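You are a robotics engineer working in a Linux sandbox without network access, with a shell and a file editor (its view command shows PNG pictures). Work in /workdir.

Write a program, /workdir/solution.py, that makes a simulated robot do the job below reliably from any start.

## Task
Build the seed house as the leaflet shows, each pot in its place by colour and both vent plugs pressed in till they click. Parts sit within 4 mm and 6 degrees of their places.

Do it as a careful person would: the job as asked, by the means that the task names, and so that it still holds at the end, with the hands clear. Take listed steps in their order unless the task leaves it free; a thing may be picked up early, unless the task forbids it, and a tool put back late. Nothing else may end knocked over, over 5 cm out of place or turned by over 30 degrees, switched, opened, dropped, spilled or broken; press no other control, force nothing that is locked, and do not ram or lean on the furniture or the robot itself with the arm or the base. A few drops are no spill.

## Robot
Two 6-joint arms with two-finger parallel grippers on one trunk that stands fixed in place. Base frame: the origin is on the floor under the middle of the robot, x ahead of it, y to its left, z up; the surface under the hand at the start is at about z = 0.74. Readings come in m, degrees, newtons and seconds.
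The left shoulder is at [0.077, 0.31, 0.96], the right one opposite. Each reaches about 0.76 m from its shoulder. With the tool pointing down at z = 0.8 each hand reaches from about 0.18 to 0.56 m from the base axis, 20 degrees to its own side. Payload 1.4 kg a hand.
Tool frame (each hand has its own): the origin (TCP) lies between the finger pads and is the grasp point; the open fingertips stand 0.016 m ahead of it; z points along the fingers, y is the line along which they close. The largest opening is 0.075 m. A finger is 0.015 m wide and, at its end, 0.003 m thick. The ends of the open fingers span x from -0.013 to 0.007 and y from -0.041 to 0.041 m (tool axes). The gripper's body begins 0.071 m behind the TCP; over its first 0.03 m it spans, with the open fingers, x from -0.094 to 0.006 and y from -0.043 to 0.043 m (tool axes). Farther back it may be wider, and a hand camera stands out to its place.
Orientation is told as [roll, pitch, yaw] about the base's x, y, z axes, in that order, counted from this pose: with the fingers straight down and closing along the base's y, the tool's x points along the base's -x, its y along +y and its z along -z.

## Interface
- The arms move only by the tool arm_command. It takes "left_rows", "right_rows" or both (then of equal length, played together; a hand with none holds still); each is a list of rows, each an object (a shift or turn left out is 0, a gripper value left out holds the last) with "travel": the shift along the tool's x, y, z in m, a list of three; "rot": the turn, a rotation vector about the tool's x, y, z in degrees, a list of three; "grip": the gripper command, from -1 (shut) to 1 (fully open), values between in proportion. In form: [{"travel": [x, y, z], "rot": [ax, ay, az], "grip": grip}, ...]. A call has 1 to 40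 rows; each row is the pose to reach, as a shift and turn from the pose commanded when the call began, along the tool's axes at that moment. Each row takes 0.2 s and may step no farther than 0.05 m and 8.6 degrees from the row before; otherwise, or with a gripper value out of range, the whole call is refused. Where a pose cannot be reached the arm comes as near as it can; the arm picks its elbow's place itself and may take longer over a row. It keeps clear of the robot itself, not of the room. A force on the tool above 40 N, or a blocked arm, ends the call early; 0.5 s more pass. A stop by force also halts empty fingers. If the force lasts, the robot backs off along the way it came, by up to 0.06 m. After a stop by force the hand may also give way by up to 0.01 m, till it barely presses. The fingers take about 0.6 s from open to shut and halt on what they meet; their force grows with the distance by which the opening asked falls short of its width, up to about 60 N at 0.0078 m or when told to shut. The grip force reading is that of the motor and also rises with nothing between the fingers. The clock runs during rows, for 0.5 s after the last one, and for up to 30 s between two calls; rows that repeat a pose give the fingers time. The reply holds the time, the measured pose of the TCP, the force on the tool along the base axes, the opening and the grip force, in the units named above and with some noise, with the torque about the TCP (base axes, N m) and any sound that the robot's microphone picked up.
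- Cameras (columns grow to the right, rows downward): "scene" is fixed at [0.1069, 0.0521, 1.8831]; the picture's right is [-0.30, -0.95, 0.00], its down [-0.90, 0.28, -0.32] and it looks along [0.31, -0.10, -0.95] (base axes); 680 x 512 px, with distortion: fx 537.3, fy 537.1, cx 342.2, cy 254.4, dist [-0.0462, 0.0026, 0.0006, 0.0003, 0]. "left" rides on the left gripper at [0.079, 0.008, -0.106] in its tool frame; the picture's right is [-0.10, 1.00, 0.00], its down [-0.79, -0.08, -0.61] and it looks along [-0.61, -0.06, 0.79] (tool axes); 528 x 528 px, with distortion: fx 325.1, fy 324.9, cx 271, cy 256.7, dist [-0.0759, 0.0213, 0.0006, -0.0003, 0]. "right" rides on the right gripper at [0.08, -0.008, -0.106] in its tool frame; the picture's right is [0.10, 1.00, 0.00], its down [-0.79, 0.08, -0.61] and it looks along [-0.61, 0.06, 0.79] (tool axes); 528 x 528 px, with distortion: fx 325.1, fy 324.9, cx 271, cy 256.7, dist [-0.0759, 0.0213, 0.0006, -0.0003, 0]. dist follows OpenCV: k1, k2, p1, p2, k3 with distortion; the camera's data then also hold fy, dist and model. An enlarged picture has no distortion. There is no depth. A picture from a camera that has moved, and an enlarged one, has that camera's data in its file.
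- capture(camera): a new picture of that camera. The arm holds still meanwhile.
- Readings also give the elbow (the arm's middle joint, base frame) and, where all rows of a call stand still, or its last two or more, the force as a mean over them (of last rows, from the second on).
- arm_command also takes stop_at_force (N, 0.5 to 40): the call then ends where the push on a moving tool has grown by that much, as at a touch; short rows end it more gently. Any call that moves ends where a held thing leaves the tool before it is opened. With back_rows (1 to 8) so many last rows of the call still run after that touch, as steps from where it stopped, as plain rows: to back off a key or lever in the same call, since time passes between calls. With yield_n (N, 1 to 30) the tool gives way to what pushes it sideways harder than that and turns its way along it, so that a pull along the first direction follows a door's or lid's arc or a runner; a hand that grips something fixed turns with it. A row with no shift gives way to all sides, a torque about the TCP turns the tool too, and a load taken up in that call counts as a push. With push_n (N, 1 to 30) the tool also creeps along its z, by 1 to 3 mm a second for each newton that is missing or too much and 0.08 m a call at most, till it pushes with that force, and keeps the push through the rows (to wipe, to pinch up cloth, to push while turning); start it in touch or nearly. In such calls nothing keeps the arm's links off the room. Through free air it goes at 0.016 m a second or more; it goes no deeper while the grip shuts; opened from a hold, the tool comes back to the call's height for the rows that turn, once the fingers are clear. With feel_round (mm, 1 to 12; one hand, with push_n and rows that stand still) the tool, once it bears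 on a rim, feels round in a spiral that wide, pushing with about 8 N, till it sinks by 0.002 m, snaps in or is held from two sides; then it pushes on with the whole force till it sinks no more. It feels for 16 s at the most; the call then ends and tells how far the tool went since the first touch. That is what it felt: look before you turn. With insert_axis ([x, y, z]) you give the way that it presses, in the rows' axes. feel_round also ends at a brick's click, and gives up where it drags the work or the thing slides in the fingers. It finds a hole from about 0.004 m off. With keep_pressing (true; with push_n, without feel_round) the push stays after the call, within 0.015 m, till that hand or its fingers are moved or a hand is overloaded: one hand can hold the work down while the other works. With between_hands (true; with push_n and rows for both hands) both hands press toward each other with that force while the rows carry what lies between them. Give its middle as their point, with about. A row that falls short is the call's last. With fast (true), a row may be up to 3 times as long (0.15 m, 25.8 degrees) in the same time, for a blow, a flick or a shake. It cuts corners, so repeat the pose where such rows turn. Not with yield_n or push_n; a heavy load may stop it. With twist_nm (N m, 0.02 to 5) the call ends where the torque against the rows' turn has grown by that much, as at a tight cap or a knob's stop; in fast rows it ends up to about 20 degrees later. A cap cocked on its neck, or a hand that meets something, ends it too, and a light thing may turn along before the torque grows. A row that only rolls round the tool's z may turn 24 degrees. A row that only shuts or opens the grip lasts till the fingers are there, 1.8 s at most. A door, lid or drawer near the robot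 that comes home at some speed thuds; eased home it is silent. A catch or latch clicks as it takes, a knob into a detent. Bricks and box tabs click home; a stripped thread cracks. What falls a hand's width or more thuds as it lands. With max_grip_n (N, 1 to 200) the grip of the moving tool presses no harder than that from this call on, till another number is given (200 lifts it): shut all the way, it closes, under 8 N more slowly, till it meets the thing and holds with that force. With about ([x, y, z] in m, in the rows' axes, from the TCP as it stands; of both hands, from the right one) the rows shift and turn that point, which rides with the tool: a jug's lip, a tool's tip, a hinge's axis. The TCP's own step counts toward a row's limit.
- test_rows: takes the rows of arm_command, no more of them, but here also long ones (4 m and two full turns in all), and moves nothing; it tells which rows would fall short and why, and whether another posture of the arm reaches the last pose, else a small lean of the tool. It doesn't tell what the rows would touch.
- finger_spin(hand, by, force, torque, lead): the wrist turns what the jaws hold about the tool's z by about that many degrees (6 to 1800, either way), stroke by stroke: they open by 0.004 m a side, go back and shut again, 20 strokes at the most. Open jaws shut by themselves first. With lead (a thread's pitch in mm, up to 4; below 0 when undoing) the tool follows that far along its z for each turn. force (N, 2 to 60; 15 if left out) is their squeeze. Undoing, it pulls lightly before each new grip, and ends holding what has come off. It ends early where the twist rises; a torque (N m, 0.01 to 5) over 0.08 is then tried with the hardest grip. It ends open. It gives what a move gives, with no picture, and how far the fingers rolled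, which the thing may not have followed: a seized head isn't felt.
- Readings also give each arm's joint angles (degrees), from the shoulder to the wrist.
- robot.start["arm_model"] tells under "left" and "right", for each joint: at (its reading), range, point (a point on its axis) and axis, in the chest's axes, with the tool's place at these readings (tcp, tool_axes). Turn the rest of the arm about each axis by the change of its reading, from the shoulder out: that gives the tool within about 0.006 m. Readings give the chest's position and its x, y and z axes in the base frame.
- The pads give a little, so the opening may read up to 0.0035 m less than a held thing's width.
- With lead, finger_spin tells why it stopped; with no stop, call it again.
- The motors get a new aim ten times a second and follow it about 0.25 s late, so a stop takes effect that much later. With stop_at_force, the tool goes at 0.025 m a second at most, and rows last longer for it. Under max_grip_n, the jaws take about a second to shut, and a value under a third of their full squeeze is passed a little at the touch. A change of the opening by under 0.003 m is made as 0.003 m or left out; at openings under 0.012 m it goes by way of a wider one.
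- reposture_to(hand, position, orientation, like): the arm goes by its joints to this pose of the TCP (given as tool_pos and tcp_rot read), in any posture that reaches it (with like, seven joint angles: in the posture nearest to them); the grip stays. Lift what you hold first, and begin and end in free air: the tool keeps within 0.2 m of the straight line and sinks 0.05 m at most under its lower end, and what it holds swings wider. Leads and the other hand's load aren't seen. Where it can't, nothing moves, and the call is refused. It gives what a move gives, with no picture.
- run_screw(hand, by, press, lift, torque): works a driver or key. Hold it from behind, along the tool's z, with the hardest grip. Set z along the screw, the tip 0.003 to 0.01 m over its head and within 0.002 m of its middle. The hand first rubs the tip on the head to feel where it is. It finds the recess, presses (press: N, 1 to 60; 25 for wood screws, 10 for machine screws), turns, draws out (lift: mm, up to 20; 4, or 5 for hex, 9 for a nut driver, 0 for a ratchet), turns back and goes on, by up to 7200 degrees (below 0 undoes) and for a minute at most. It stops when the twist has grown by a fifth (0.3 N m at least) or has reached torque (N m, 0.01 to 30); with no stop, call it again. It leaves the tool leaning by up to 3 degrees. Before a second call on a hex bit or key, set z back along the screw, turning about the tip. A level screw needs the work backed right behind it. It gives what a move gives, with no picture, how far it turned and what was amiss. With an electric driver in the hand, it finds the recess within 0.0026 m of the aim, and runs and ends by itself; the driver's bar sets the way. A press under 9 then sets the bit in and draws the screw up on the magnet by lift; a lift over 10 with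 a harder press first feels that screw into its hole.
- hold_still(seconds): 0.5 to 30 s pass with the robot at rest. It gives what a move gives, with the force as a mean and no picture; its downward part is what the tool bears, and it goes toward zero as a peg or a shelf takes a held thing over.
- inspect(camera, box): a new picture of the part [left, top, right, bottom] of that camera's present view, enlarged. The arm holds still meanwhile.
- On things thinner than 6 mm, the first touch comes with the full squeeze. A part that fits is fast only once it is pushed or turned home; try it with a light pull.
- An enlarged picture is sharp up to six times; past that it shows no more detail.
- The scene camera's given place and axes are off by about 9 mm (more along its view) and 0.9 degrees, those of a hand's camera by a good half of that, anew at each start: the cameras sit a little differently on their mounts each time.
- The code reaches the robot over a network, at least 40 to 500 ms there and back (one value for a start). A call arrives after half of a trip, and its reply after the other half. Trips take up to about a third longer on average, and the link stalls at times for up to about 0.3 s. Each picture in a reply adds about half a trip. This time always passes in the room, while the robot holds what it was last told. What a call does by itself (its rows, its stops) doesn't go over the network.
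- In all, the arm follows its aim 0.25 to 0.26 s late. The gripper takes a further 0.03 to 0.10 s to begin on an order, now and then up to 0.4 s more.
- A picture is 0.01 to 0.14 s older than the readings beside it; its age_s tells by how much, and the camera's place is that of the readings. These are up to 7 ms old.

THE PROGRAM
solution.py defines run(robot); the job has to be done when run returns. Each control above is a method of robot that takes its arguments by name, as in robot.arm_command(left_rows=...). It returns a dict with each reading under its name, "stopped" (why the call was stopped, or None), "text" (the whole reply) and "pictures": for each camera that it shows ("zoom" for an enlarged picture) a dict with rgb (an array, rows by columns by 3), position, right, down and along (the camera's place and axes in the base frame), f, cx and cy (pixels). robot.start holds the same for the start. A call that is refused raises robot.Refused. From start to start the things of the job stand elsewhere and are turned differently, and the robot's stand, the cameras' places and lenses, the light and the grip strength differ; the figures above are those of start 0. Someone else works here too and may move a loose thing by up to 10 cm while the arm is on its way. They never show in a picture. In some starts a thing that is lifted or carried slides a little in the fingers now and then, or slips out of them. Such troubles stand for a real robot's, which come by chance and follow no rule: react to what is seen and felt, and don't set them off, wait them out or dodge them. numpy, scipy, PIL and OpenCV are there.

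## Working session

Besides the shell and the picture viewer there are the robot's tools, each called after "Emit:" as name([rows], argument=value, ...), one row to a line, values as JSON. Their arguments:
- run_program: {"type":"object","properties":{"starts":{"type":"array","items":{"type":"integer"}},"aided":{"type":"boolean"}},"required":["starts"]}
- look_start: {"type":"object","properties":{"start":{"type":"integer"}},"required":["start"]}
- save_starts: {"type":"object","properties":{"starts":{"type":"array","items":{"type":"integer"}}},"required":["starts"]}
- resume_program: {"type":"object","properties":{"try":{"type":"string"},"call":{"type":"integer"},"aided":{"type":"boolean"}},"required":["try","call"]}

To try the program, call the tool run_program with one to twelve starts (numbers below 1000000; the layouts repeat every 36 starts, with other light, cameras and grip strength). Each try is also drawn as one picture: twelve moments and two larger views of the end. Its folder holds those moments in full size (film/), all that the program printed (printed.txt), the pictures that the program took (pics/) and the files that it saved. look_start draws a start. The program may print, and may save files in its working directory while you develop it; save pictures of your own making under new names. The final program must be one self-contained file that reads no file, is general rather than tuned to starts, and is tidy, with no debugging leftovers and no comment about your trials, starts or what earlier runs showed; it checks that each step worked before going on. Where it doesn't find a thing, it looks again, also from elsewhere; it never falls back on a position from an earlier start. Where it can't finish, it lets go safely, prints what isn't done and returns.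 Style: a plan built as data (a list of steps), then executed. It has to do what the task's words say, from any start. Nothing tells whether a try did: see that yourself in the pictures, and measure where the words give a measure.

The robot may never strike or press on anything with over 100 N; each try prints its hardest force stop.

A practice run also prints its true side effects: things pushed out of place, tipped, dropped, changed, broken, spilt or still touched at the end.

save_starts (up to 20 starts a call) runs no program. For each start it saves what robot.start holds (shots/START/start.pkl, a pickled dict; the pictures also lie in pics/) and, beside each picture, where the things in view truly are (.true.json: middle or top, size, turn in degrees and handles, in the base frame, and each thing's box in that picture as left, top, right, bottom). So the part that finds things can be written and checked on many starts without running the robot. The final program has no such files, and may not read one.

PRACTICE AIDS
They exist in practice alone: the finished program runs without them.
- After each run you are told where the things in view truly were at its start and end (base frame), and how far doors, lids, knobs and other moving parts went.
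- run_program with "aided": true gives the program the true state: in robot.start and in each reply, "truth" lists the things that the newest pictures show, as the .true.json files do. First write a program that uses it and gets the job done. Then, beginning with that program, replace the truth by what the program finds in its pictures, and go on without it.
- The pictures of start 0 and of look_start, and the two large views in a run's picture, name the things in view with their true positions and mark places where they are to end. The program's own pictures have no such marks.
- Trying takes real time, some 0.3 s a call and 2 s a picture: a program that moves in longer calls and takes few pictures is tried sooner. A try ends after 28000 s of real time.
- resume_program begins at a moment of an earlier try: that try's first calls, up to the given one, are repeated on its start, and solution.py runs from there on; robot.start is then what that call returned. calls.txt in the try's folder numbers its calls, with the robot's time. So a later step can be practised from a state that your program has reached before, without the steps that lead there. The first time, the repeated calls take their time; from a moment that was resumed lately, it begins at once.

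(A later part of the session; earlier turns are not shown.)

```bash
cd /workdir; cat src/a_geometry.py src/b_kinematics.py src/c_shapes.py
```

```text
"""Build the seed house with a two-armed robot whose joints are soft and badly zeroed."""
import itertools
from dataclasses import dataclass, field

import cv2
import numpy as np
from scipy.optimize import least_squares
from scipy.spatial import ConvexHull
from scipy.spatial.transform import Rotation

TABLE = 0.74


class Trouble(Exception):
    """A step did not come off."""


# ---------------------------------------------------------------- geometry (m, degrees)

def shift(x=0.0, y=0.0, z=0.0):
    """Translation as a 4x4 pose; like all helpers here it also takes arrays."""
    x, y, z = np.broadcast_arrays(x, y, z)
    pose = np.tile(np.eye(4), x.shape + (1, 1))
    pose[..., 0, 3], pose[..., 1, 3], pose[..., 2, 3] = x, y, z
    return pose


def turn(axis, degrees):
    """Rotation about the axis 'x', 'y' or 'z' as a 4x4 pose."""
    angle = np.radians(degrees)
    i, j = {'x': (1, 2), 'y': (2, 0), 'z': (0, 1)}[axis]
    pose = np.tile(np.eye(4), np.shape(angle) + (1, 1))
    pose[..., i, i] = pose[..., j, j] = np.cos(angle)
    pose[..., j, i] = np.sin(angle)
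    pose[..., i, j] = -np.sin(angle)
    return pose


def inverse(pose):
    result = np.array(pose)
    result[..., :3, :3] = np.swapaxes(pose[..., :3, :3], -1, -2)
    result[..., :3, 3:] = -result[..., :3, :3] @ pose[..., :3, 3:]
    return result


def apply(pose, points):
    return np.asarray(points) @ np.swapaxes(pose[..., :3, :3], -1, -2) + (
        pose[..., None, :3, 3] if np.ndim(points) > 1 else pose[..., :3, 3])


def twist(vector):
    """Pose from a shift and a rotation vector in radians."""
    vector = np.asarray(vector, float)
    pose = shift(vector[..., 0], vector[..., 1], vector[..., 2])
    rotation = Rotation.from_rotvec(vector[..., 3:].reshape(-1, 3)).as_matrix()
    pose[..., :3, :3] = rotation.reshape(vector.shape[:-1] + (3, 3))
    return pose


def untwist(pose):
    rotation = Rotation.from_matrix(pose[..., :3, :3].reshape(-1, 3, 3)).as_rotvec()
    return np.concatenate([pose[..., :3, 3], rotation.reshape(pose.shape[:-2] + (3,))], -1)


def adjoint(pose):
    """Carries a small twist from the frame of the pose to the frame it is given in."""
    rotation, place = pose[:3, :3], pose[:3, 3]
    return np.block([[rotation, np.cross(place, rotation.T).T], [np.zeros((3, 3)), rotation]])


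def norm(vectors):
    return np.linalg.norm(vectors, axis=-1)


def unit(vectors):
    return vectors / np.maximum(norm(vectors)[..., None], 1e-12)


def heading(pose):
    return np.degrees(np.arctan2(pose[..., 1, 0], pose[..., 0, 0]))


def tilt(pose):
    return np.degrees(np.arccos(np.clip(pose[..., 2, 2], -1, 1)))


def standing(x, y, yaw=0.0, z=TABLE):
    return shift(x, y, z) @ turn('z', yaw)


def spread(across, height, lean, yaw):
    """Covariance of a pose in its own frame, from deviations in m and degrees."""
    return np.diag(np.square([across, across, height, *np.radians([lean, lean, yaw])]))


# ---------------------------------------------------------------- the arms' build

SIDE = {'left': 1, 'right': -1}
DOWN = turn('y', 180)
UPPER_ARM, FOREARM, ELBOW_RISE, WRIST, HAND, HAND_DROP = 0.264, 0.245, 0.06, 0.074, 0.1663, 0.044
JOINT_LOW = np.array([-110, -85, 20, -88, -88, -118])
JOINT_HIGH = np.array([110, 118, 170, 88, 88, 118])
FRICTION_LAG = np.array([0.23, 0.92, 0.62, 0.54, 0.48, 0.44])
OPENING = 0.075


def shoulder(side):
    return np.array([0.06, 0.3 * SIDE[side], 0.96])


def link_frames(root, q):
    """Frames after each joint (swing, shoulder, elbow, pitch, yaw, roll), then the tool's."""
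    steps = [shift(*root) @ turn('z', q[..., 0]),
             shift(0.02) @ turn('y', q[..., 1]),
             shift(z=UPPER_ARM) @ turn('y', q[..., 2] - 90),
             shift(FOREARM, 0, ELBOW_RISE) @ turn('y', q[..., 3]),
             shift(WRIST) @ turn('z', q[..., 4]),
             turn('x', q[..., 5]),
             shift(HAND, 0, -HAND_DROP) @ turn('y', 90)]
    return list(itertools.accumulate(steps, np.matmul))


def forward(root, q):
    return link_frames(root, q)[-1]


def backward(root, tool):
    """Joint angles for a tool pose; out of reach, the elbow's angle runs past its limit."""
    x, y, z = (tool[..., :3, i] for i in range(3))
    wrist = tool[..., :3, 3] - HAND * z - HAND_DROP * x - root
    swing = np.arctan2(wrist[..., 1], wrist[..., 0])
    cos, sin = np.cos(swing), np.sin(swing)
    pitch = np.arctan2(-z[..., 2], z[..., 0] * cos + z[..., 1] * sin)
    out = np.hypot(wrist[..., 0], wrist[..., 1]) - 0.02 - WRIST * np.cos(pitch)
    up = wrist[..., 2] + WRIST * np.sin(pitch)
    far, lower = np.hypot(out, up), np.hypot(FOREARM, ELBOW_RISE)
    bend = np.clip((UPPER_ARM ** 2 + far ** 2 - lower ** 2) / (2 * UPPER_ARM * far), -1, 1)
    rise = np.arctan2(up, out) + np.arccos(bend)
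    fore = np.arctan2(ELBOW_RISE, FOREARM) - np.arctan2(up - UPPER_ARM * np.sin(rise),
                                                        out - UPPER_ARM * np.cos(rise))
    top = np.stack([np.sin(pitch) * cos, np.sin(pitch) * sin, np.cos(pitch)], -1)
    beyond = 10 * np.maximum(far - UPPER_ARM - lower, 0)
    return np.degrees(np.stack([
        swing, np.pi / 2 - rise, fore + rise - beyond, pitch - fore,
        np.arcsin(np.clip(z[..., 1] * cos - z[..., 0] * sin, -1, 1)),
        np.arctan2((y * top).sum(-1), -(x * top).sum(-1))], -1))


def joint_room(q):
    """Degrees left to the nearest joint limit."""
    return np.minimum(q - JOINT_LOW, JOINT_HIGH - q).min(-1)


def gravity_load(q):
    """Rough torques of the arm's own weight on shoulder and elbow."""
    fore = np.radians(q[..., 1] + q[..., 2] - 90)
    elbow = 4.9 * np.cos(fore) + 1.4 * np.sin(fore) + 1.3 * np.cos(fore + np.radians(q[..., 3]))
    return np.stack([elbow + 8.4 * np.sin(np.radians(q[..., 1])), elbow], -1)


# ---------------------------------------------------------------- shapes of the parts

def box(size, x=0.0, y=0.0, z=0.0):
    """Planes of a box whose underside is centred on x, y, z."""
    normals = np.vstack([np.eye(3), -np.eye(3)])
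    middle = np.array([x, y, z + size[2] / 2])
    return np.c_[normals, normals @ middle + np.abs(normals) @ size / 2]


def hull(points):
    """Planes of the convex solid around some points."""
    return np.unique(ConvexHull(points).equations.round(7), axis=0) * [1, 1, 1, -1]


def placed(solids, pose, grown=0.0):
    normals = [solid[:, :3] @ pose[:3, :3].T for solid in solids]
    return [np.c_[turned, solid[:, 3] + turned @ pose[:3, 3] + grown]
            for solid, turned in zip(solids, normals)]


def stroke(start, end, step):
    """Points and directions along a straight edge, clear of its ends."""
    start, end = np.array(start, float), np.array(end, float)
    length = norm(end - start)
    trim = min(0.001, length / 4)
    count = int((length - 2 * trim) / step) + 1
    along = trim + (length - 2 * trim) * (np.arange(count) + 0.5) / count
    way = (end - start) / length
    return np.c_[start + np.outer(along, way), np.tile(way, (count, 1))]


def chain(corners, step):
    return np.vstack([stroke(a, b, step) for a, b in zip(corners, corners[1:])])


def outline(corners, step):
    return chain(corners + corners[:1], step)


def rectangle(length, width, x=0.0, y=0.0, z=0.0):
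    return [(x + i * length / 2, y + j * width / 2, z)
            for i, j in ((-1, -1), (1, -1), (1, 1), (-1, 1))]


def box_edges(size, step, x=0.0, y=0.0, z=0.0):
    low, high = rectangle(*size[:2], x, y, z), rectangle(*size[:2], x, y, z + size[2])
    return np.vstack([outline(low, step), outline(high, step)]
                     + [stroke(a, b, step) for a, b in zip(low, high)])


def circle(radius, x=0.0, y=0.0, z=0.0, count=28):
    angles = np.arange(count) * 2 * np.pi / count
    cos, sin = np.cos(angles), np.sin(angles)
    return np.c_[x + radius * cos, y + radius * sin, z + 0 * cos, -sin, cos, 0 * cos]


@dataclass
class Shape:
    """A kind of part, in a frame at the middle of its underside."""
    edges: np.ndarray  # rows of a point and a direction
    solids: list       # convex pieces that hide what is behind them
    cones: tuple = ()  # round pieces, whose outlines depend on the eye

    def seen_edges(self, eye):
        edges = [self.edges]
        for low_radius, high_radius, low, high in self.cones:
            radius = low_radius + (high_radius - low_radius) * (eye[2] - low) / (high - low)
            cos = radius / max(norm(eye[:2]), 1e-6)
            for side in (-1, 1) if abs(cos) < 0.95 else ():
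                angle = np.arctan2(eye[1], eye[0]) + side * np.arccos(cos)
                out = np.array([np.cos(angle), np.sin(angle)])
                edges.append(stroke([*low_radius * out, low], [*high_radius * out, high], 0.003))
        return np.vstack(edges)


def joined(parts):
    """One shape from shapes and their poses."""
    edges = [np.c_[apply(pose, shape.edges[:, :3]), shape.edges[:, 3:] @ pose[:3, :3].T]
             for shape, pose in parts]
    return Shape(np.vstack(edges), [s for shape, pose in parts for s in placed(shape.solids, pose)])


def round_shape(cones, circles):
    """From cut cones (lower and upper radius, lower and upper height) and sharp circles."""
    solids = [hull(np.vstack([circle(r0, z=z0, count=16), circle(r1, z=z1, count=16)])[:, :3])
              for r0, r1, z0, z1 in cones]
    return Shape(np.vstack([circle(r, z=z) for r, z in circles]), solids, cones)


BASE_SIZE = (0.250, 0.190, 0.028)
ROOF_SIZE = (0.238, 0.178, 0.0122)
HANDLE_SIZE = (0.050, 0.014, 0.024)
POST_SIZE = (0.020, 0.020, 0.125)
PANE_THICKNESS, PANE_HEIGHT = 0.003, 0.100
POT_HOLES = [(x, y) for y in (0.032, -0.032) for x in (-0.064, 0.0, 0.064)]
SOCKETS = [(x, y) for y in (0.075, -0.075) for x in (-0.105, 0.105)]
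VENTS = [(-0.0675, 0.0), (0.0675, 0.0)]


def base_shape():
    mouth = BASE_SIZE[2] - 0.0009
    edges = [box_edges(BASE_SIZE, 0.007)]
    edges += [circle(0.0198, x, y, mouth, 20) for x, y in POT_HOLES]
    edges += [outline(rectangle(0.0216, 0.0216, x, y, mouth), 0.004) for x, y in SOCKETS]
    return Shape(np.vstack(edges), [box((*BASE_SIZE[:2], mouth))])


def roof_shape():
    top = ROOF_SIZE[2]
    edges = [box_edges(ROOF_SIZE, 0.007)]
    edges += [outline(rectangle(0.208, 0.042, 0, y, top), 0.007) for y in (-0.043, 0.043)]
    edges += [circle(0.013, x, y, top - 0.0003) for x, y in VENTS]
    return Shape(np.vstack(edges), [box((*ROOF_SIZE[:2], top - 0.0004)), box(HANDLE_SIZE, z=top)])


def post_shape():
    half, groove, core, low, high = 0.010, 0.0021, 0.005, 0.0010, POST_SIZE[2] - 0.0010
    section = [(half, -half), (half, -groove), (core, -groove), (core, groove), (half, groove),
               (half, half)]
    side = np.vstack([stroke((half, y, low), (half, y, high), 0.005) for y in (-groove, groove, half)]
                     + [chain([(x, y, z) for x, y in section], 0.0015) for z in (low, high)])
    rib = box((half - groove, half - groove, high - low), *[(half + groove) / 2] * 2, low)
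    quarters = turn('z', np.arange(4) * 90)
    return Shape(np.vstack([np.c_[apply(q, side[:, :3]), apply(q, side[:, 3:])] for q in quarters]),
                 [box((2 * core, 2 * core, high - low), z=low)]
                 + [placed([rib], quarter)[0] for quarter in quarters])


def pane_shape(length):
    end, top, bar, cut = length / 2, PANE_HEIGHT, 0.009, 0.003
    rim = [(cut - end, top), (-end, top - cut), (-end, cut), (cut - end, 0), (end - cut, 0),
           (end, cut), (end, top - cut), (end - cut, top)]
    window = [(bar - end, bar), (end - bar, bar), (end - bar, top - bar), (bar - end, top - bar)]
    faces = (-PANE_THICKNESS / 2, PANE_THICKNESS / 2)
    edges = [outline([(x, y, z) for x, z in corners], 0.005)
             for corners in (rim, window) for y in faces]
    solids = [box((length - 2 * cut, PANE_THICKNESS, bar), z=z) for z in (0, top - bar)]
    solids += [box((bar, PANE_THICKNESS, top - 2 * cut), x, z=cut)
               for x in (bar / 2 - end, end - bar / 2)]
    return Shape(np.vstack(edges), solids)


def pot_shape():
    return round_shape([(0.0158, 0.0166, 0, 0.002), (0.0166, 0.0205, 0.002, 0.036),
                        (0.022, 0.022, 0.036, 0.046)],
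                       [(0.0158, 0), (0.022, 0.036), (0.022, 0.046), (0.0202, 0.046)])


def plug_shape():
    return round_shape([(0.018, 0.018, 0.006, 0.0085), (0.011, 0.011, 0.009, 0.0235)],
                       [(0.018, 0.006), (0.017, 0.009), (0.011, 0.0235), (0.0095, 0.025)])


# A finger, in the tool's axes with y counted outward from its inner face.
FINGER_BACK = [(-0.0355, 0, -0.027), (-0.0251, 0, -0.011), (-0.0174, 0, 0.001), (-0.0093, 0, 0.010),
               (-0.0044, 0, 0.0154)]
FINGER_FRONT = [(0.007, 0.0025, 0.0146), (0.007, 0.0038, 0.007), (0.007, 0.0054, -0.002),
                (0.007, 0.0073, -0.013), (0.007, 0.0132, -0.027)]
FINGER_SLICES = [(0.0152, -0.005, 0.003), (0.001, -0.0174, 0.005), (-0.013, -0.0265, 0.0075),
                 (-0.035, -0.043, 0.016), (-0.050, -0.064, 0.023), (-0.075, -0.094, 0.026)]


def on_fingers(points, opening):
    return [(np.array(points) + [0, opening / 2, 0]) * [1, side, 1] for side in (-1, 1)]


def finger_shape():
    """The outline of the open fingers as the hand's own camera sees it."""
    fingers = on_fingers(FINGER_BACK + FINGER_FRONT, OPENING)
    return Shape(np.vstack([chain(finger, 0.0016) for finger in fingers]), [])


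def gripper_solids(opening):
    slices = [[(x, y, z) for x in (back, 0.007) for y in (0, thick)]
              for z, back, thick in FINGER_SLICES]
    pieces = [piece for i, j in ((0, 2), (2, 4), (4, 5))
              for piece in on_fingers(slices[i] + slices[j], opening)]
    return [hull(piece) for piece in pieces] + [box((0.1, 0.09, 0.045), -0.044, 0, -0.101)]


WRIST_SOLIDS = [box((0.08, 0.08, 0.17), -0.044, 0, -0.27), box((0.11, 0.045, 0.045), 0.05, 0, -0.145)]


def hand_balls(opening):
    """Balls (middle, radius) that trace the fingers, the gripper's body and the camera."""
    z, back, thick = np.array(FINGER_SLICES[::-1]).T
    points = [(x, y, level) for level in (0.015, 0.008, 0.001, -0.008, -0.018, -0.03, -0.042, -0.055)
              for x in np.linspace(np.interp(level, z, back), 0.007, 3 if level > -0.02 else 5)
              for y in (0, np.interp(level, z, thick))]
    fingers = np.vstack(on_fingers(points, opening))
    body = [(x, y, -0.078, 0.022) for x in (-0.08, -0.044, -0.01) for y in (-0.033, 0, 0.033)]
    stalk = [(x, 0, -0.124, 0.012) for x in (0.005, 0.03, 0.05)] + [(0.077, 0, -0.122, 0.024)]
    wrist = [(-0.044, 0, level, 0.036) for level in (-0.115, -0.145, -0.175)]
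    return np.vstack([np.c_[fingers, np.zeros(len(fingers))], body, stalk, wrist])
```

```bash
cd /workdir; cat src/d_vision.py src/e_arm.py
```

```text
# ---------------------------------------------------------------- pictures and edge fitting

LINEAR_LIGHT = (np.arange(256, dtype=np.float32) / 255) ** 2.2
TINTS = {'green': lambda r, g, b: (g > 0.96 * r + 3) & (g > b + 4 + 0.06 * g),
         'red': lambda r, g, b: (r > 1.9 * g + 15) & (g - b < 0.1 * r),
         'white': lambda r, g, b: np.minimum(r, b) > np.maximum(0.7 * np.maximum(r, g), 60),
         'wood': lambda r, g, b: (r > 1.15 * b) & (g - b > 0.35 * (r - b)) & (r > g)}


class Picture:
    """A picture together with its lens and its camera's pose in the room."""

    def __init__(self, data):
        self.rgb = np.ascontiguousarray(data['rgb'], np.uint8)
        self.size = np.array(self.rgb.shape[1::-1])
        self.focal = np.array([data['f'], data.get('fy', data['f'])])
        self.middle = np.array([data['cx'], data['cy']])
        self.lens = np.array(data.get('dist', np.zeros(5)), float)
        self.pose = shift(*data['position'])
        axes = np.array([data['right'], data['down'], data['along']]).T
        self.pose[:3, :3] = Rotation.from_matrix(axes).as_matrix()
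        self.doubt = np.zeros((6, 6))
        self.blinds = []
        self.maps = {}

    def move(self, correction):
        self.pose, self.blinds = correction @ self.pose, placed(self.blinds, correction)

    def project(self, points):
        """Pixels of points in the room; what the lens cannot see lands far outside."""
        local = apply(inverse(self.pose), points)
        flat = local[..., :2] / np.maximum(local[..., 2:], 1e-6)
        square = (flat ** 2).sum(-1, keepdims=True)
        k1, k2, p1, p2, _ = self.lens
        skew = np.array([p2, p1])
        bent = flat * (1 + k1 * square + k2 * square ** 2 + 2 * (flat @ skew)[..., None])
        return np.where(square < 2.5, (bent + square * skew) * self.focal + self.middle, -1e4)

    def rays(self, pixels):
        matrix = np.diag([*self.focal, 1])
        matrix[:2, 2] = self.middle
        flat = cv2.undistortPoints(np.array(pixels, float).reshape(-1, 1, 2), matrix, self.lens)
        return np.c_[flat[:, 0], np.ones(len(flat))] @ self.pose[:3, :3].T

    def covers(self, pixels, margin=3):
        return ((pixels > margin) & (pixels < self.size - 1 - margin)).all(-1)

    def tint(self, name):
        """A map that is 1 where the picture has this tint, -1 where not, 0 where it cannot tell."""
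        if name not in self.maps:
            colour = cv2.GaussianBlur(self.rgb, (0, 0), 0.8).astype(np.float32).transpose(2, 0, 1)
            hits = cv2.dilate(np.uint8(TINTS[name](*colour)), np.ones((3, 3)))
            pixels = np.stack(np.meshgrid(*[np.arange(4, side, 8) for side in self.size]), -1)
            eye = self.pose[:3, 3]
            blind = hidden(eye, eye + 0.4 * unit(self.rays(pixels)), self.blinds)
            blind = cv2.resize(np.uint8(blind).reshape(pixels.shape[:2]) * 255, self.size)
            self.maps[name] = np.int8(2 * hits - 1.0) * np.pad(blind[1:-1, 1:-1] == 0, 1)
        return self.maps[name]

    def edge_strength(self, pixels, layers, blur):
        """How strong the edges near these pixels are, in one of eight directions each."""
        scale = max(1, int(blur / 1.4))
        if blur not in self.maps:
            image = self.rgb.astype(np.float32)
            light = image.mean(2, keepdims=True)
            tones = np.dstack([0.8 * (image - light), light]) / np.sqrt(light + 12)
            tones = cv2.GaussianBlur(tones, (0, 0), max(0.7, blur / 2.5))
            right, down = (cv2.Sobel(tones, -1, i, 1 - i) * max(1, blur / 2.5) for i in (1, 0))
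            rr, rd, dd = (right * right).sum(2), (right * down).sum(2), (down * down).sum(2)
            strength, angle = (rr + dd) / (rr + dd + 6), np.arctan2(2 * rd, rr - dd)
            maps = [strength * np.exp(3 * np.cos(angle - np.float32(k * np.pi / 4)) - 3)
                    for k in range(8)]
            maps = np.array([cv2.GaussianBlur(m, (0, 0), blur * 0.8)[::scale, ::scale]
                             for m in maps])
            self.maps[blur] = (maps - 0.7 * maps.mean(0)).astype(np.float16)
        maps = self.maps[blur]
        cells = np.clip(np.round(pixels / scale), 0, np.array(maps.shape[:0:-1]) - 1).astype(int)
        return maps[layers, cells[..., 1], cells[..., 0]] * self.covers(pixels).astype(float)


def sample(image, pixels, method=cv2.INTER_LINEAR):
    pixels = pixels.astype(np.float32)
    return cv2.remap(image, pixels[..., 0], pixels[..., 1], method,
                     borderMode=cv2.BORDER_REPLICATE)


def hidden(eye, points, solids):
    """Which of the points the solids hide from the eye."""
    result = np.zeros(len(points), bool)
    for solid in solids:
        room = solid[:, 3] - solid[:, :3] @ eye
        rate = (points - eye) @ solid[:, :3].T
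        cross = room / np.where(np.abs(rate) < 1e-12, 1e-12, rate)
        enter = np.where(rate < -1e-12, cross, 0).max(1)
        leave = np.where(rate >= -1e-12, cross, 1).min(1)
        result |= (np.maximum(enter, 0) < np.minimum(leave, 1))
    return result


def visible_edges(picture, shape, pose, blinds, margin=3):
    eye = picture.pose[:3, 3]
    edges = shape.seen_edges(apply(inverse(pose), eye))
    edges = edges[picture.covers(picture.project(apply(pose, edges[:, :3])), margin)]
    solids = [*placed(shape.solids, pose, -0.0001), *picture.blinds, *blinds]
    return edges[~hidden(eye, apply(pose, edges[:, :3]), solids)]


def edge_motion(picture, pose, edges):
    """Pixels of edge points, their normals, and how a twist moves them along those."""
    pixels = picture.project(apply(pose, edges[:, :3]))
    along = unit(picture.project(apply(pose, edges[:, :3] + 1e-5 * edges[:, 3:])) - pixels)
    normals = along[:, ::-1] * [-1, 1]
    moved = picture.project(apply(pose @ twist(1e-6 * np.eye(6)), edges[:, :3]))
    return pixels, normals, 1e6 * ((moved - pixels) * normals).sum(-1).T


def edge_offsets(picture, pixels, normals, reach):
    """How far along its normal each pixel lies from the likeliest edge, and how clear that is."""
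    steps = np.arange(-reach - 2, reach + 2.01, 0.5)
    lines = pixels[:, None] + steps[:, None] * normals[:, None]
    beside = normals[:, None, ::-1] * [-1, 1]
    linear = LINEAR_LIGHT[picture.rgb]
    profile = sum(sample(linear, lines + k * beside, cv2.INTER_CUBIC) for k in (-1, 0, 1)) / 3
    change = norm(profile[:, 3:] - profile[:, :-3])
    level = np.maximum(profile[:, 4:-1] + profile[:, 1:-4], 0).mean(2) / 2
    steps = (steps[3:] + steps[:-3])[1:-1] / 2
    before, here, after = change[:, :-2], change[:, 1:-1], change[:, 2:]
    clear = here ** 2 / (here ** 2 + 0.015 * (level + 0.006) ** 1.5)
    clear *= (here >= before) & (here > after)
    rows, peak = np.arange(len(pixels)), np.argmax(clear * np.exp(-(steps / reach) ** 2), 1)
    before, here, after = before[rows, peak], here[rows, peak], after[rows, peak]
    between = (before - after) / np.minimum(before - 2 * here + after, -1e-6) / 4
    return steps[peak] + np.clip(between, -0.25, 0.25), clear[rows, peak]


@dataclass
class Fit:
    pose: np.ndarray
    information: np.ndarray  # what the edges alone tell about a twist of the pose
    agreement: float         # share of the visible edge points that lie on an edge
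    points: int


def search_pose(picture, shape, pose, doubt, blinds, random):
    """Anneals a swarm of poses drawn from the doubt onto the picture's edges."""
    edges = visible_edges(picture, shape, pose, blinds, margin=-20)
    if len(edges) < 12:
        return pose
    edges = edges[random.permutation(len(edges))[:160]]
    _, normals, motion = edge_motion(picture, pose, edges)
    layers = np.round(np.arctan2(normals[:, 1], normals[:, 0]) * 8 / np.pi).astype(int) % 8
    root = np.linalg.cholesky(doubt + 1e-12 * np.eye(6))
    sizes, axes = np.linalg.eigh(root.T @ motion.T @ motion @ root / len(edges))
    root, sizes = root @ axes, np.sqrt(np.maximum(sizes, 1e-6))
    swarm = random.normal(size=(2500 if sizes[-1] > 5 else 600, 6))
    for blur in [blur for blur in (8, 5, 3, 2, 1.3, 1) if blur < max(sizes[-1] / 1.5, 1.5)]:
        for _ in range(2):
            pixels = picture.project(apply(pose @ twist(swarm @ root.T), edges[:, :3]))
            score = picture.edge_strength(pixels, layers, blur).mean(1)
            score = score / max(score.max(), 1e-3) - 0.008 * (swarm ** 2).sum(1)
            best = swarm[np.argsort(-score)[:40]]
            jitter = random.normal(size=(12, 40, 6)) * np.minimum(0.45 * blur / sizes, 0.4)
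            swarm = np.vstack([best, *(best + jitter)])
    return pose @ twist(root @ swarm[0])


def fit_pose(pictures, shape, guess, doubt, blinds=()):
    """Fits a shape to pictures taken from one place, starting from a doubtful guess."""
    pose = search_pose(pictures[0], shape, guess, doubt, blinds, np.random.default_rng(0))
    prior = np.linalg.inv(doubt + 1e-12 * np.eye(6))
    for reach in (3, 3, 2, 2, 1.5, 1.5):
        if reach > 1.5:
            seen = [visible_edges(picture, shape, pose, blinds) for picture in pictures]
        if sum(map(len, seen)) < 12:
            return Fit(guess, np.zeros((6, 6)), 0.0, 0)
        rows = []
        for picture, edges in zip(pictures, seen):
            if len(edges):
                pixels, normals, motion = edge_motion(picture, pose, edges)
                zoom = (picture.focal[0] / pictures[0].focal[0]) ** 0.6
                offsets, clear = edge_offsets(picture, pixels, normals, round(2 * reach * zoom) / 2)
                rows.append(np.c_[motion / zoom, offsets / zoom, clear])
        rows = np.vstack(rows)
        motion, offsets, clear = rows[:, :6], rows[:, 6], rows[:, 7]
        away, step = untwist(inverse(guess) @ pose), np.zeros(6)
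        for _ in range(4):
            weights = clear / (1 + ((offsets - motion @ step) / (0.25 * reach)) ** 2) ** 2
            information = motion.T * weights @ motion / 0.7 ** 2
            pull = motion.T @ (weights * offsets) / 0.7 ** 2 - prior @ away
            step = np.linalg.solve(information + prior, pull)
        pose = pose @ twist(step)
    good = (np.abs(offsets - motion @ step) < 0.7) & (clear > 0.4)
    return Fit(pose, information, good.mean(), len(good))


# ---------------------------------------------------------------- one arm: calibration and motion

CAMERA_MOUNT = {'left': twist([0.0794, 0.0078, -0.1063, -0.4965, -0.5476, 1.6028]),
                'right': twist([0.0795, -0.0078, -0.1068, -0.5336, -0.4838, 1.4161])}
# The errors of an arm: joint zeros (6), sag of shoulder and elbow (2), play of the swing joint (1),
# the camera's seat on the hand (6) and the shoulder's place (3).
ERROR_MEAN = np.r_[np.zeros(6), 0.02, 0.19, -0.16, np.zeros(9)]
ERROR_SPREAD = np.r_[0.55, 0.15, 0.2, 2.2, 1.5, 2.6, 0.03, 0.17, 0.05,
                     0.003, 0.003, 0.0056, [0.005] * 3, 0.0012, 0.001, 0.0008]
CAMERA_ERRORS = slice(9, 15)
JOINT_NOISE = np.array([0.06, 0.06, 0.06, 0.08, 0.08, 0.08])


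def true_root(side, errors):
    """Where the shoulder seems to be: the tool's place reads true in one posture."""
    posture = np.array([0.6 * SIDE[side], 26.5, 65.3, 88.2, 0, -13.5 * SIDE[side]])
    right, wrong = forward(np.zeros(3), np.array([posture, posture + errors[:6]]))[:, :3, 3]
    return shoulder(side) + [-0.0026, 0.0015 * SIDE[side], -0.0016] + errors[15:] + right - wrong


def true_joints(errors, read, lead=0.0):
    """Where the joints are when they read so; lead (-1 to 1) is the way the swing last went."""
    joints = read + errors[:6]
    joints[..., 0] += errors[8] * lead
    joints[..., 1:3] += errors[6:8] * (gravity_load(read) - [8.5, 5.2])
    return joints


def stride(first, second):
    """Distance and angle between poses."""
    step = untwist(inverse(first) @ second)
    return norm(step[..., :3]), np.degrees(norm(step[..., 3:]))


class Arm:
    """Moves and looks in true room coordinates, learning its own errors from a landmark."""

    def __init__(self, robot, side):
        self.robot, self.side = robot, side
        self.prior, self.prior_root = ERROR_MEAN.copy(), np.diag(ERROR_SPREAD)
        self.learn(np.zeros(18), np.eye(18))
        self.sightings = []
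        self.load, self.in_hand, self.lead = None, None, 0.0
        self.note(robot.start)
        self.aim = self.read.copy()

    def learn(self, values, doubt):
        """Takes on new errors, given in units of their prior spread."""
        self.errors = self.prior + self.prior_root @ values
        self.error_doubt = self.prior_root @ doubt @ self.prior_root.T
        self.root = true_root(self.side, self.errors)
        self.mount = CAMERA_MOUNT[self.side] @ twist(self.errors[CAMERA_ERRORS])

    def note(self, reply):
        tool = shift(*reply[f'{self.side}_tool_pos'])
        tool[:3, :3] = Rotation.from_euler('xyz', reply[f'{self.side}_tcp_rot'], True).as_matrix()
        self.read = backward(shoulder(self.side), tool @ DOWN)
        self.opening = reply[f'{self.side}_grip_width']
        self.reply = reply

    def tool_at(self, joints):
        return forward(self.root, joints)

    def joints_for(self, tool):
        return backward(self.root, tool)

    @property
    def joints(self):
        return true_joints(self.errors, self.read, self.lead)

    @property
    def tool(self):
        return self.tool_at(self.joints)

    def readings_for(self, joints):
        read = joints - self.errors[:6]
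        for _ in range(2):
            read = read + joints - true_joints(self.errors, read)
        return read

    def camera(self, errors, read, lead):
        tool = forward(true_root(self.side, errors), true_joints(errors, read, lead))
        return tool @ CAMERA_MOUNT[self.side] @ twist(errors[CAMERA_ERRORS])

    def camera_motion(self, read, lead):
        """How the camera's pose changes with each of the errors."""
        pose = self.camera(self.errors, read, lead)
        moved = [self.camera(self.errors + step, read, lead) for step in 1e-5 * np.eye(18)]
        return 1e5 * np.moveaxis(untwist(inverse(pose) @ np.array(moved)), 0, -1)

    def jitter(self):
        """Covariance of the camera's pose that no calibration takes away."""
        poses = self.tool_at(self.joints + np.diag(JOINT_NOISE)) @ self.mount
        steps = untwist(inverse(self.tool @ self.mount) @ poses)
        return steps.T @ steps

    def ignorance(self, joints):
        """How much a landmark seen from these joint angles would tell about the errors."""
        motion = self.camera_motion(joints, 0) / np.array([0.001] * 3 + [0.003] * 3)[:, None]
        return np.linalg.slogdet(np.eye(6) + motion @ self.error_doubt @ motion.swapaxes(-1, -2))[1]

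    def look(self, region=None):
        """A picture from the hand, or an enlarged region of it."""
        if region is None:
            picture = Picture(self.robot.capture(camera=self.side)['pictures'][self.side])
            self.read = backward(shoulder(self.side), picture.pose @ inverse(CAMERA_MOUNT[self.side]))
        else:
            reply = self.robot.inspect(camera=self.side, box=[float(edge) for edge in region])
            picture = Picture(reply['pictures']['zoom'])
        told = forward(shoulder(self.side), self.read) @ CAMERA_MOUNT[self.side]
        picture.pose = self.tool @ self.mount @ inverse(told) @ picture.pose
        motion = self.camera_motion(self.read, self.lead)
        picture.doubt = motion @ self.error_doubt @ motion.T + self.jitter()
        picture.blinds = placed(gripper_solids(self.opening), self.tool, 0.0015)
        return picture

    def solids(self):
        """What of this arm may hide things from the other hand's camera."""
        frames = link_frames(self.root, self.joints)
        return (placed(gripper_solids(self.opening) + WRIST_SOLIDS, frames[-1], 0.003)
                + placed([box((FOREARM + 0.12, 0.08, 0.09), FOREARM / 2, 0, 0.015)], frames[2]))

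    def find_fingers(self, picture):
        """Learns how the camera sits on the hand from the open fingers in its picture."""
        picture.pose, picture.blinds = CAMERA_MOUNT[self.side], []
        carry = adjoint(picture.pose)
        doubt = np.diag(ERROR_SPREAD[CAMERA_ERRORS] ** 2)
        fit = fit_pose([picture], finger_shape(), np.eye(4), carry @ doubt @ carry.T)
        if fit.agreement < 0.6:
            return False
        doubt = np.linalg.inv(carry.T @ fit.information @ carry + np.linalg.inv(doubt))
        doubt += spread(0.0004, 0.0005, 0.1, 0.1)
        self.prior[CAMERA_ERRORS] = untwist(inverse(fit.pose @ picture.pose) @ picture.pose)
        self.prior_root[CAMERA_ERRORS, CAMERA_ERRORS] = np.linalg.cholesky(doubt)
        self.learn(np.zeros(18), np.eye(18))
        return True

    def sight(self, picture, fit):
        """Notes how the landmark was seen."""
        seen = inverse(picture.pose) @ fit.pose
        carry = adjoint(inverse(seen))
        doubt = (np.linalg.inv(fit.information) * 2 + carry @ self.jitter() @ carry.T
                 + spread(0.0001, 0.0003, 0.1, 0.03))
        self.sightings.append((self.read, self.lead, seen, np.linalg.inv(np.linalg.cholesky(doubt))))

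    def reset_aim(self):
        """Makes the robot's commanded pose a known one, right where the hand is."""
        tool = forward(shoulder(self.side), self.read)
        angles = Rotation.from_matrix((tool @ DOWN)[:3, :3]).as_euler('xyz', True)
        self.aim = self.read.copy()
        self.note(self.robot.reposture_to(hand=self.side, position=tool[:3, 3].tolist(),
                                          orientation=angles.tolist()))

    def send(self, aims, opening=None, **options):
        """Plays joint aims as rows, one each 0.2 s; tells whether the robot got through them."""
        aims = np.vstack([self.aim, aims])
        swing = self.read[0]
        poses = self.tool_at(aims)
        far, angle = stride(poses[:-1], poses[1:])
        pieces = np.ceil(np.maximum(far / 0.047, angle / 8.1) + 1e-9).astype(int)
        aims = np.vstack([np.linspace(a, b, n + 1)[1:] for a, b, n in zip(aims, aims[1:], pieces)])
        grip = {} if opening is None else {'grip': float(np.clip(2 * opening / OPENING - 1, -1, 1))}
        for chunk in np.array_split(aims, (len(aims) + 39) // 40):
            steps = untwist(inverse(self.tool_at(self.aim)) @ self.tool_at(chunk))
            rows = [{'travel': step[:3].tolist(), 'rot': np.degrees(step[3:]).tolist(), **grip}
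                    for step in steps]
            self.note(self.robot.arm_command(**{f'{self.side}_rows': rows}, **options))
            self.aim = chunk[-1]
            if self.reply['stopped']:
                self.aim = self.read.copy()
                return False
        if np.abs(aims[:, 0] - swing).max() > 2 * FRICTION_LAG[0]:
            self.lead = np.clip((self.aim[0] - self.read[0]) / 0.15, -1, 1)
        else:
            self.lead = np.clip(self.lead - (self.read[0] - swing) / ERROR_MEAN[8], -1, 1)
        return True

    def paced(self, path, speed):
        """Joint angles along a path, one set per row, easing in and out."""
        poses = self.tool_at(path)
        far, angle = stride(poses[:-1], poses[1:])
        cost = np.r_[0, np.cumsum(np.maximum(far, angle * 0.0045) + 1e-9)]
        count = int(cost[-1] / (0.2 * speed)) + 2
        time = np.arange(1, count + 1) / count
        along = cost[-1] * (time - 0.05 * np.sin(2 * np.pi * time))
        return np.stack([np.interp(along, cost, joint) for joint in path.T], 1)

    def leading(self, joints):
        """Aims that run ahead of the wanted joint angles by the lag that friction causes."""
        reads, last = self.readings_for(joints), self.readings_for(self.joints)
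        lead, aims = np.clip((self.aim - self.read) / FRICTION_LAG, -1, 1), []
        for read in reads:
            lead, last = np.clip(lead + (read - last) / 0.12, -1, 1), read
            aims.append(read + lead * (FRICTION_LAG - self.errors[8] * np.eye(6)[0]))
        return np.array(aims)

    def follow(self, paths, speed=0.16, opening=None, rest=1):
        """Runs along joint paths, pausing between them."""
        rows = [self.paced(path, speed) for path in paths]
        joints = np.vstack([part for leg in rows for part in (leg, leg[-1:])] + [rows[-1][-1]] * rest)
        return self.send(self.leading(joints), opening)

    def line(self, start, end):
        """Joint path that takes the tool straight from one pose to another."""
        steps = np.linspace(0, 1, 21)[:, None] * untwist(inverse(start) @ end)
        return self.joints_for(start @ twist(steps))

    def set_fingers(self, opening, **options):
        return self.send([self.aim] * 2, opening, **options)


def calibrate(arms, landmark):
    """Refits the arms' errors to all their sightings of a thing on the table; returns its pose."""
    data = [[np.array(column) for column in zip(*arm.sightings)] for arm in arms]

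    def stands(values):
        return standing(*(values[-3:] * [0.01, 0.01, 1]))

    def misfit(values):
        rows = [values[:-3]]
        for arm, own, (read, lead, seen, weight) in zip(arms, values[:-3].reshape(-1, 18), data):
            poses = arm.camera(arm.prior + arm.prior_root @ own, read, lead) @ seen
            off = (weight @ untwist(inverse(stands(values)) @ poses)[..., None])[..., 0]
            rows.append((off / (1 + norm(off)[:, None] ** 2 / 30) ** 0.3).ravel())
        return np.concatenate(rows)

    start = np.r_[np.zeros(18 * len(arms)), landmark[:2, 3] / 0.01, heading(landmark)]
    result = least_squares(misfit, start, method='lm', max_nfev=25 * len(start))
    doubt = np.linalg.inv(result.jac.T @ result.jac)
    for index, arm in enumerate(arms):
        own = slice(18 * index, 18 * index + 18)
        arm.learn(result.x[own], doubt[own, own])
    return stands(result.x)
```

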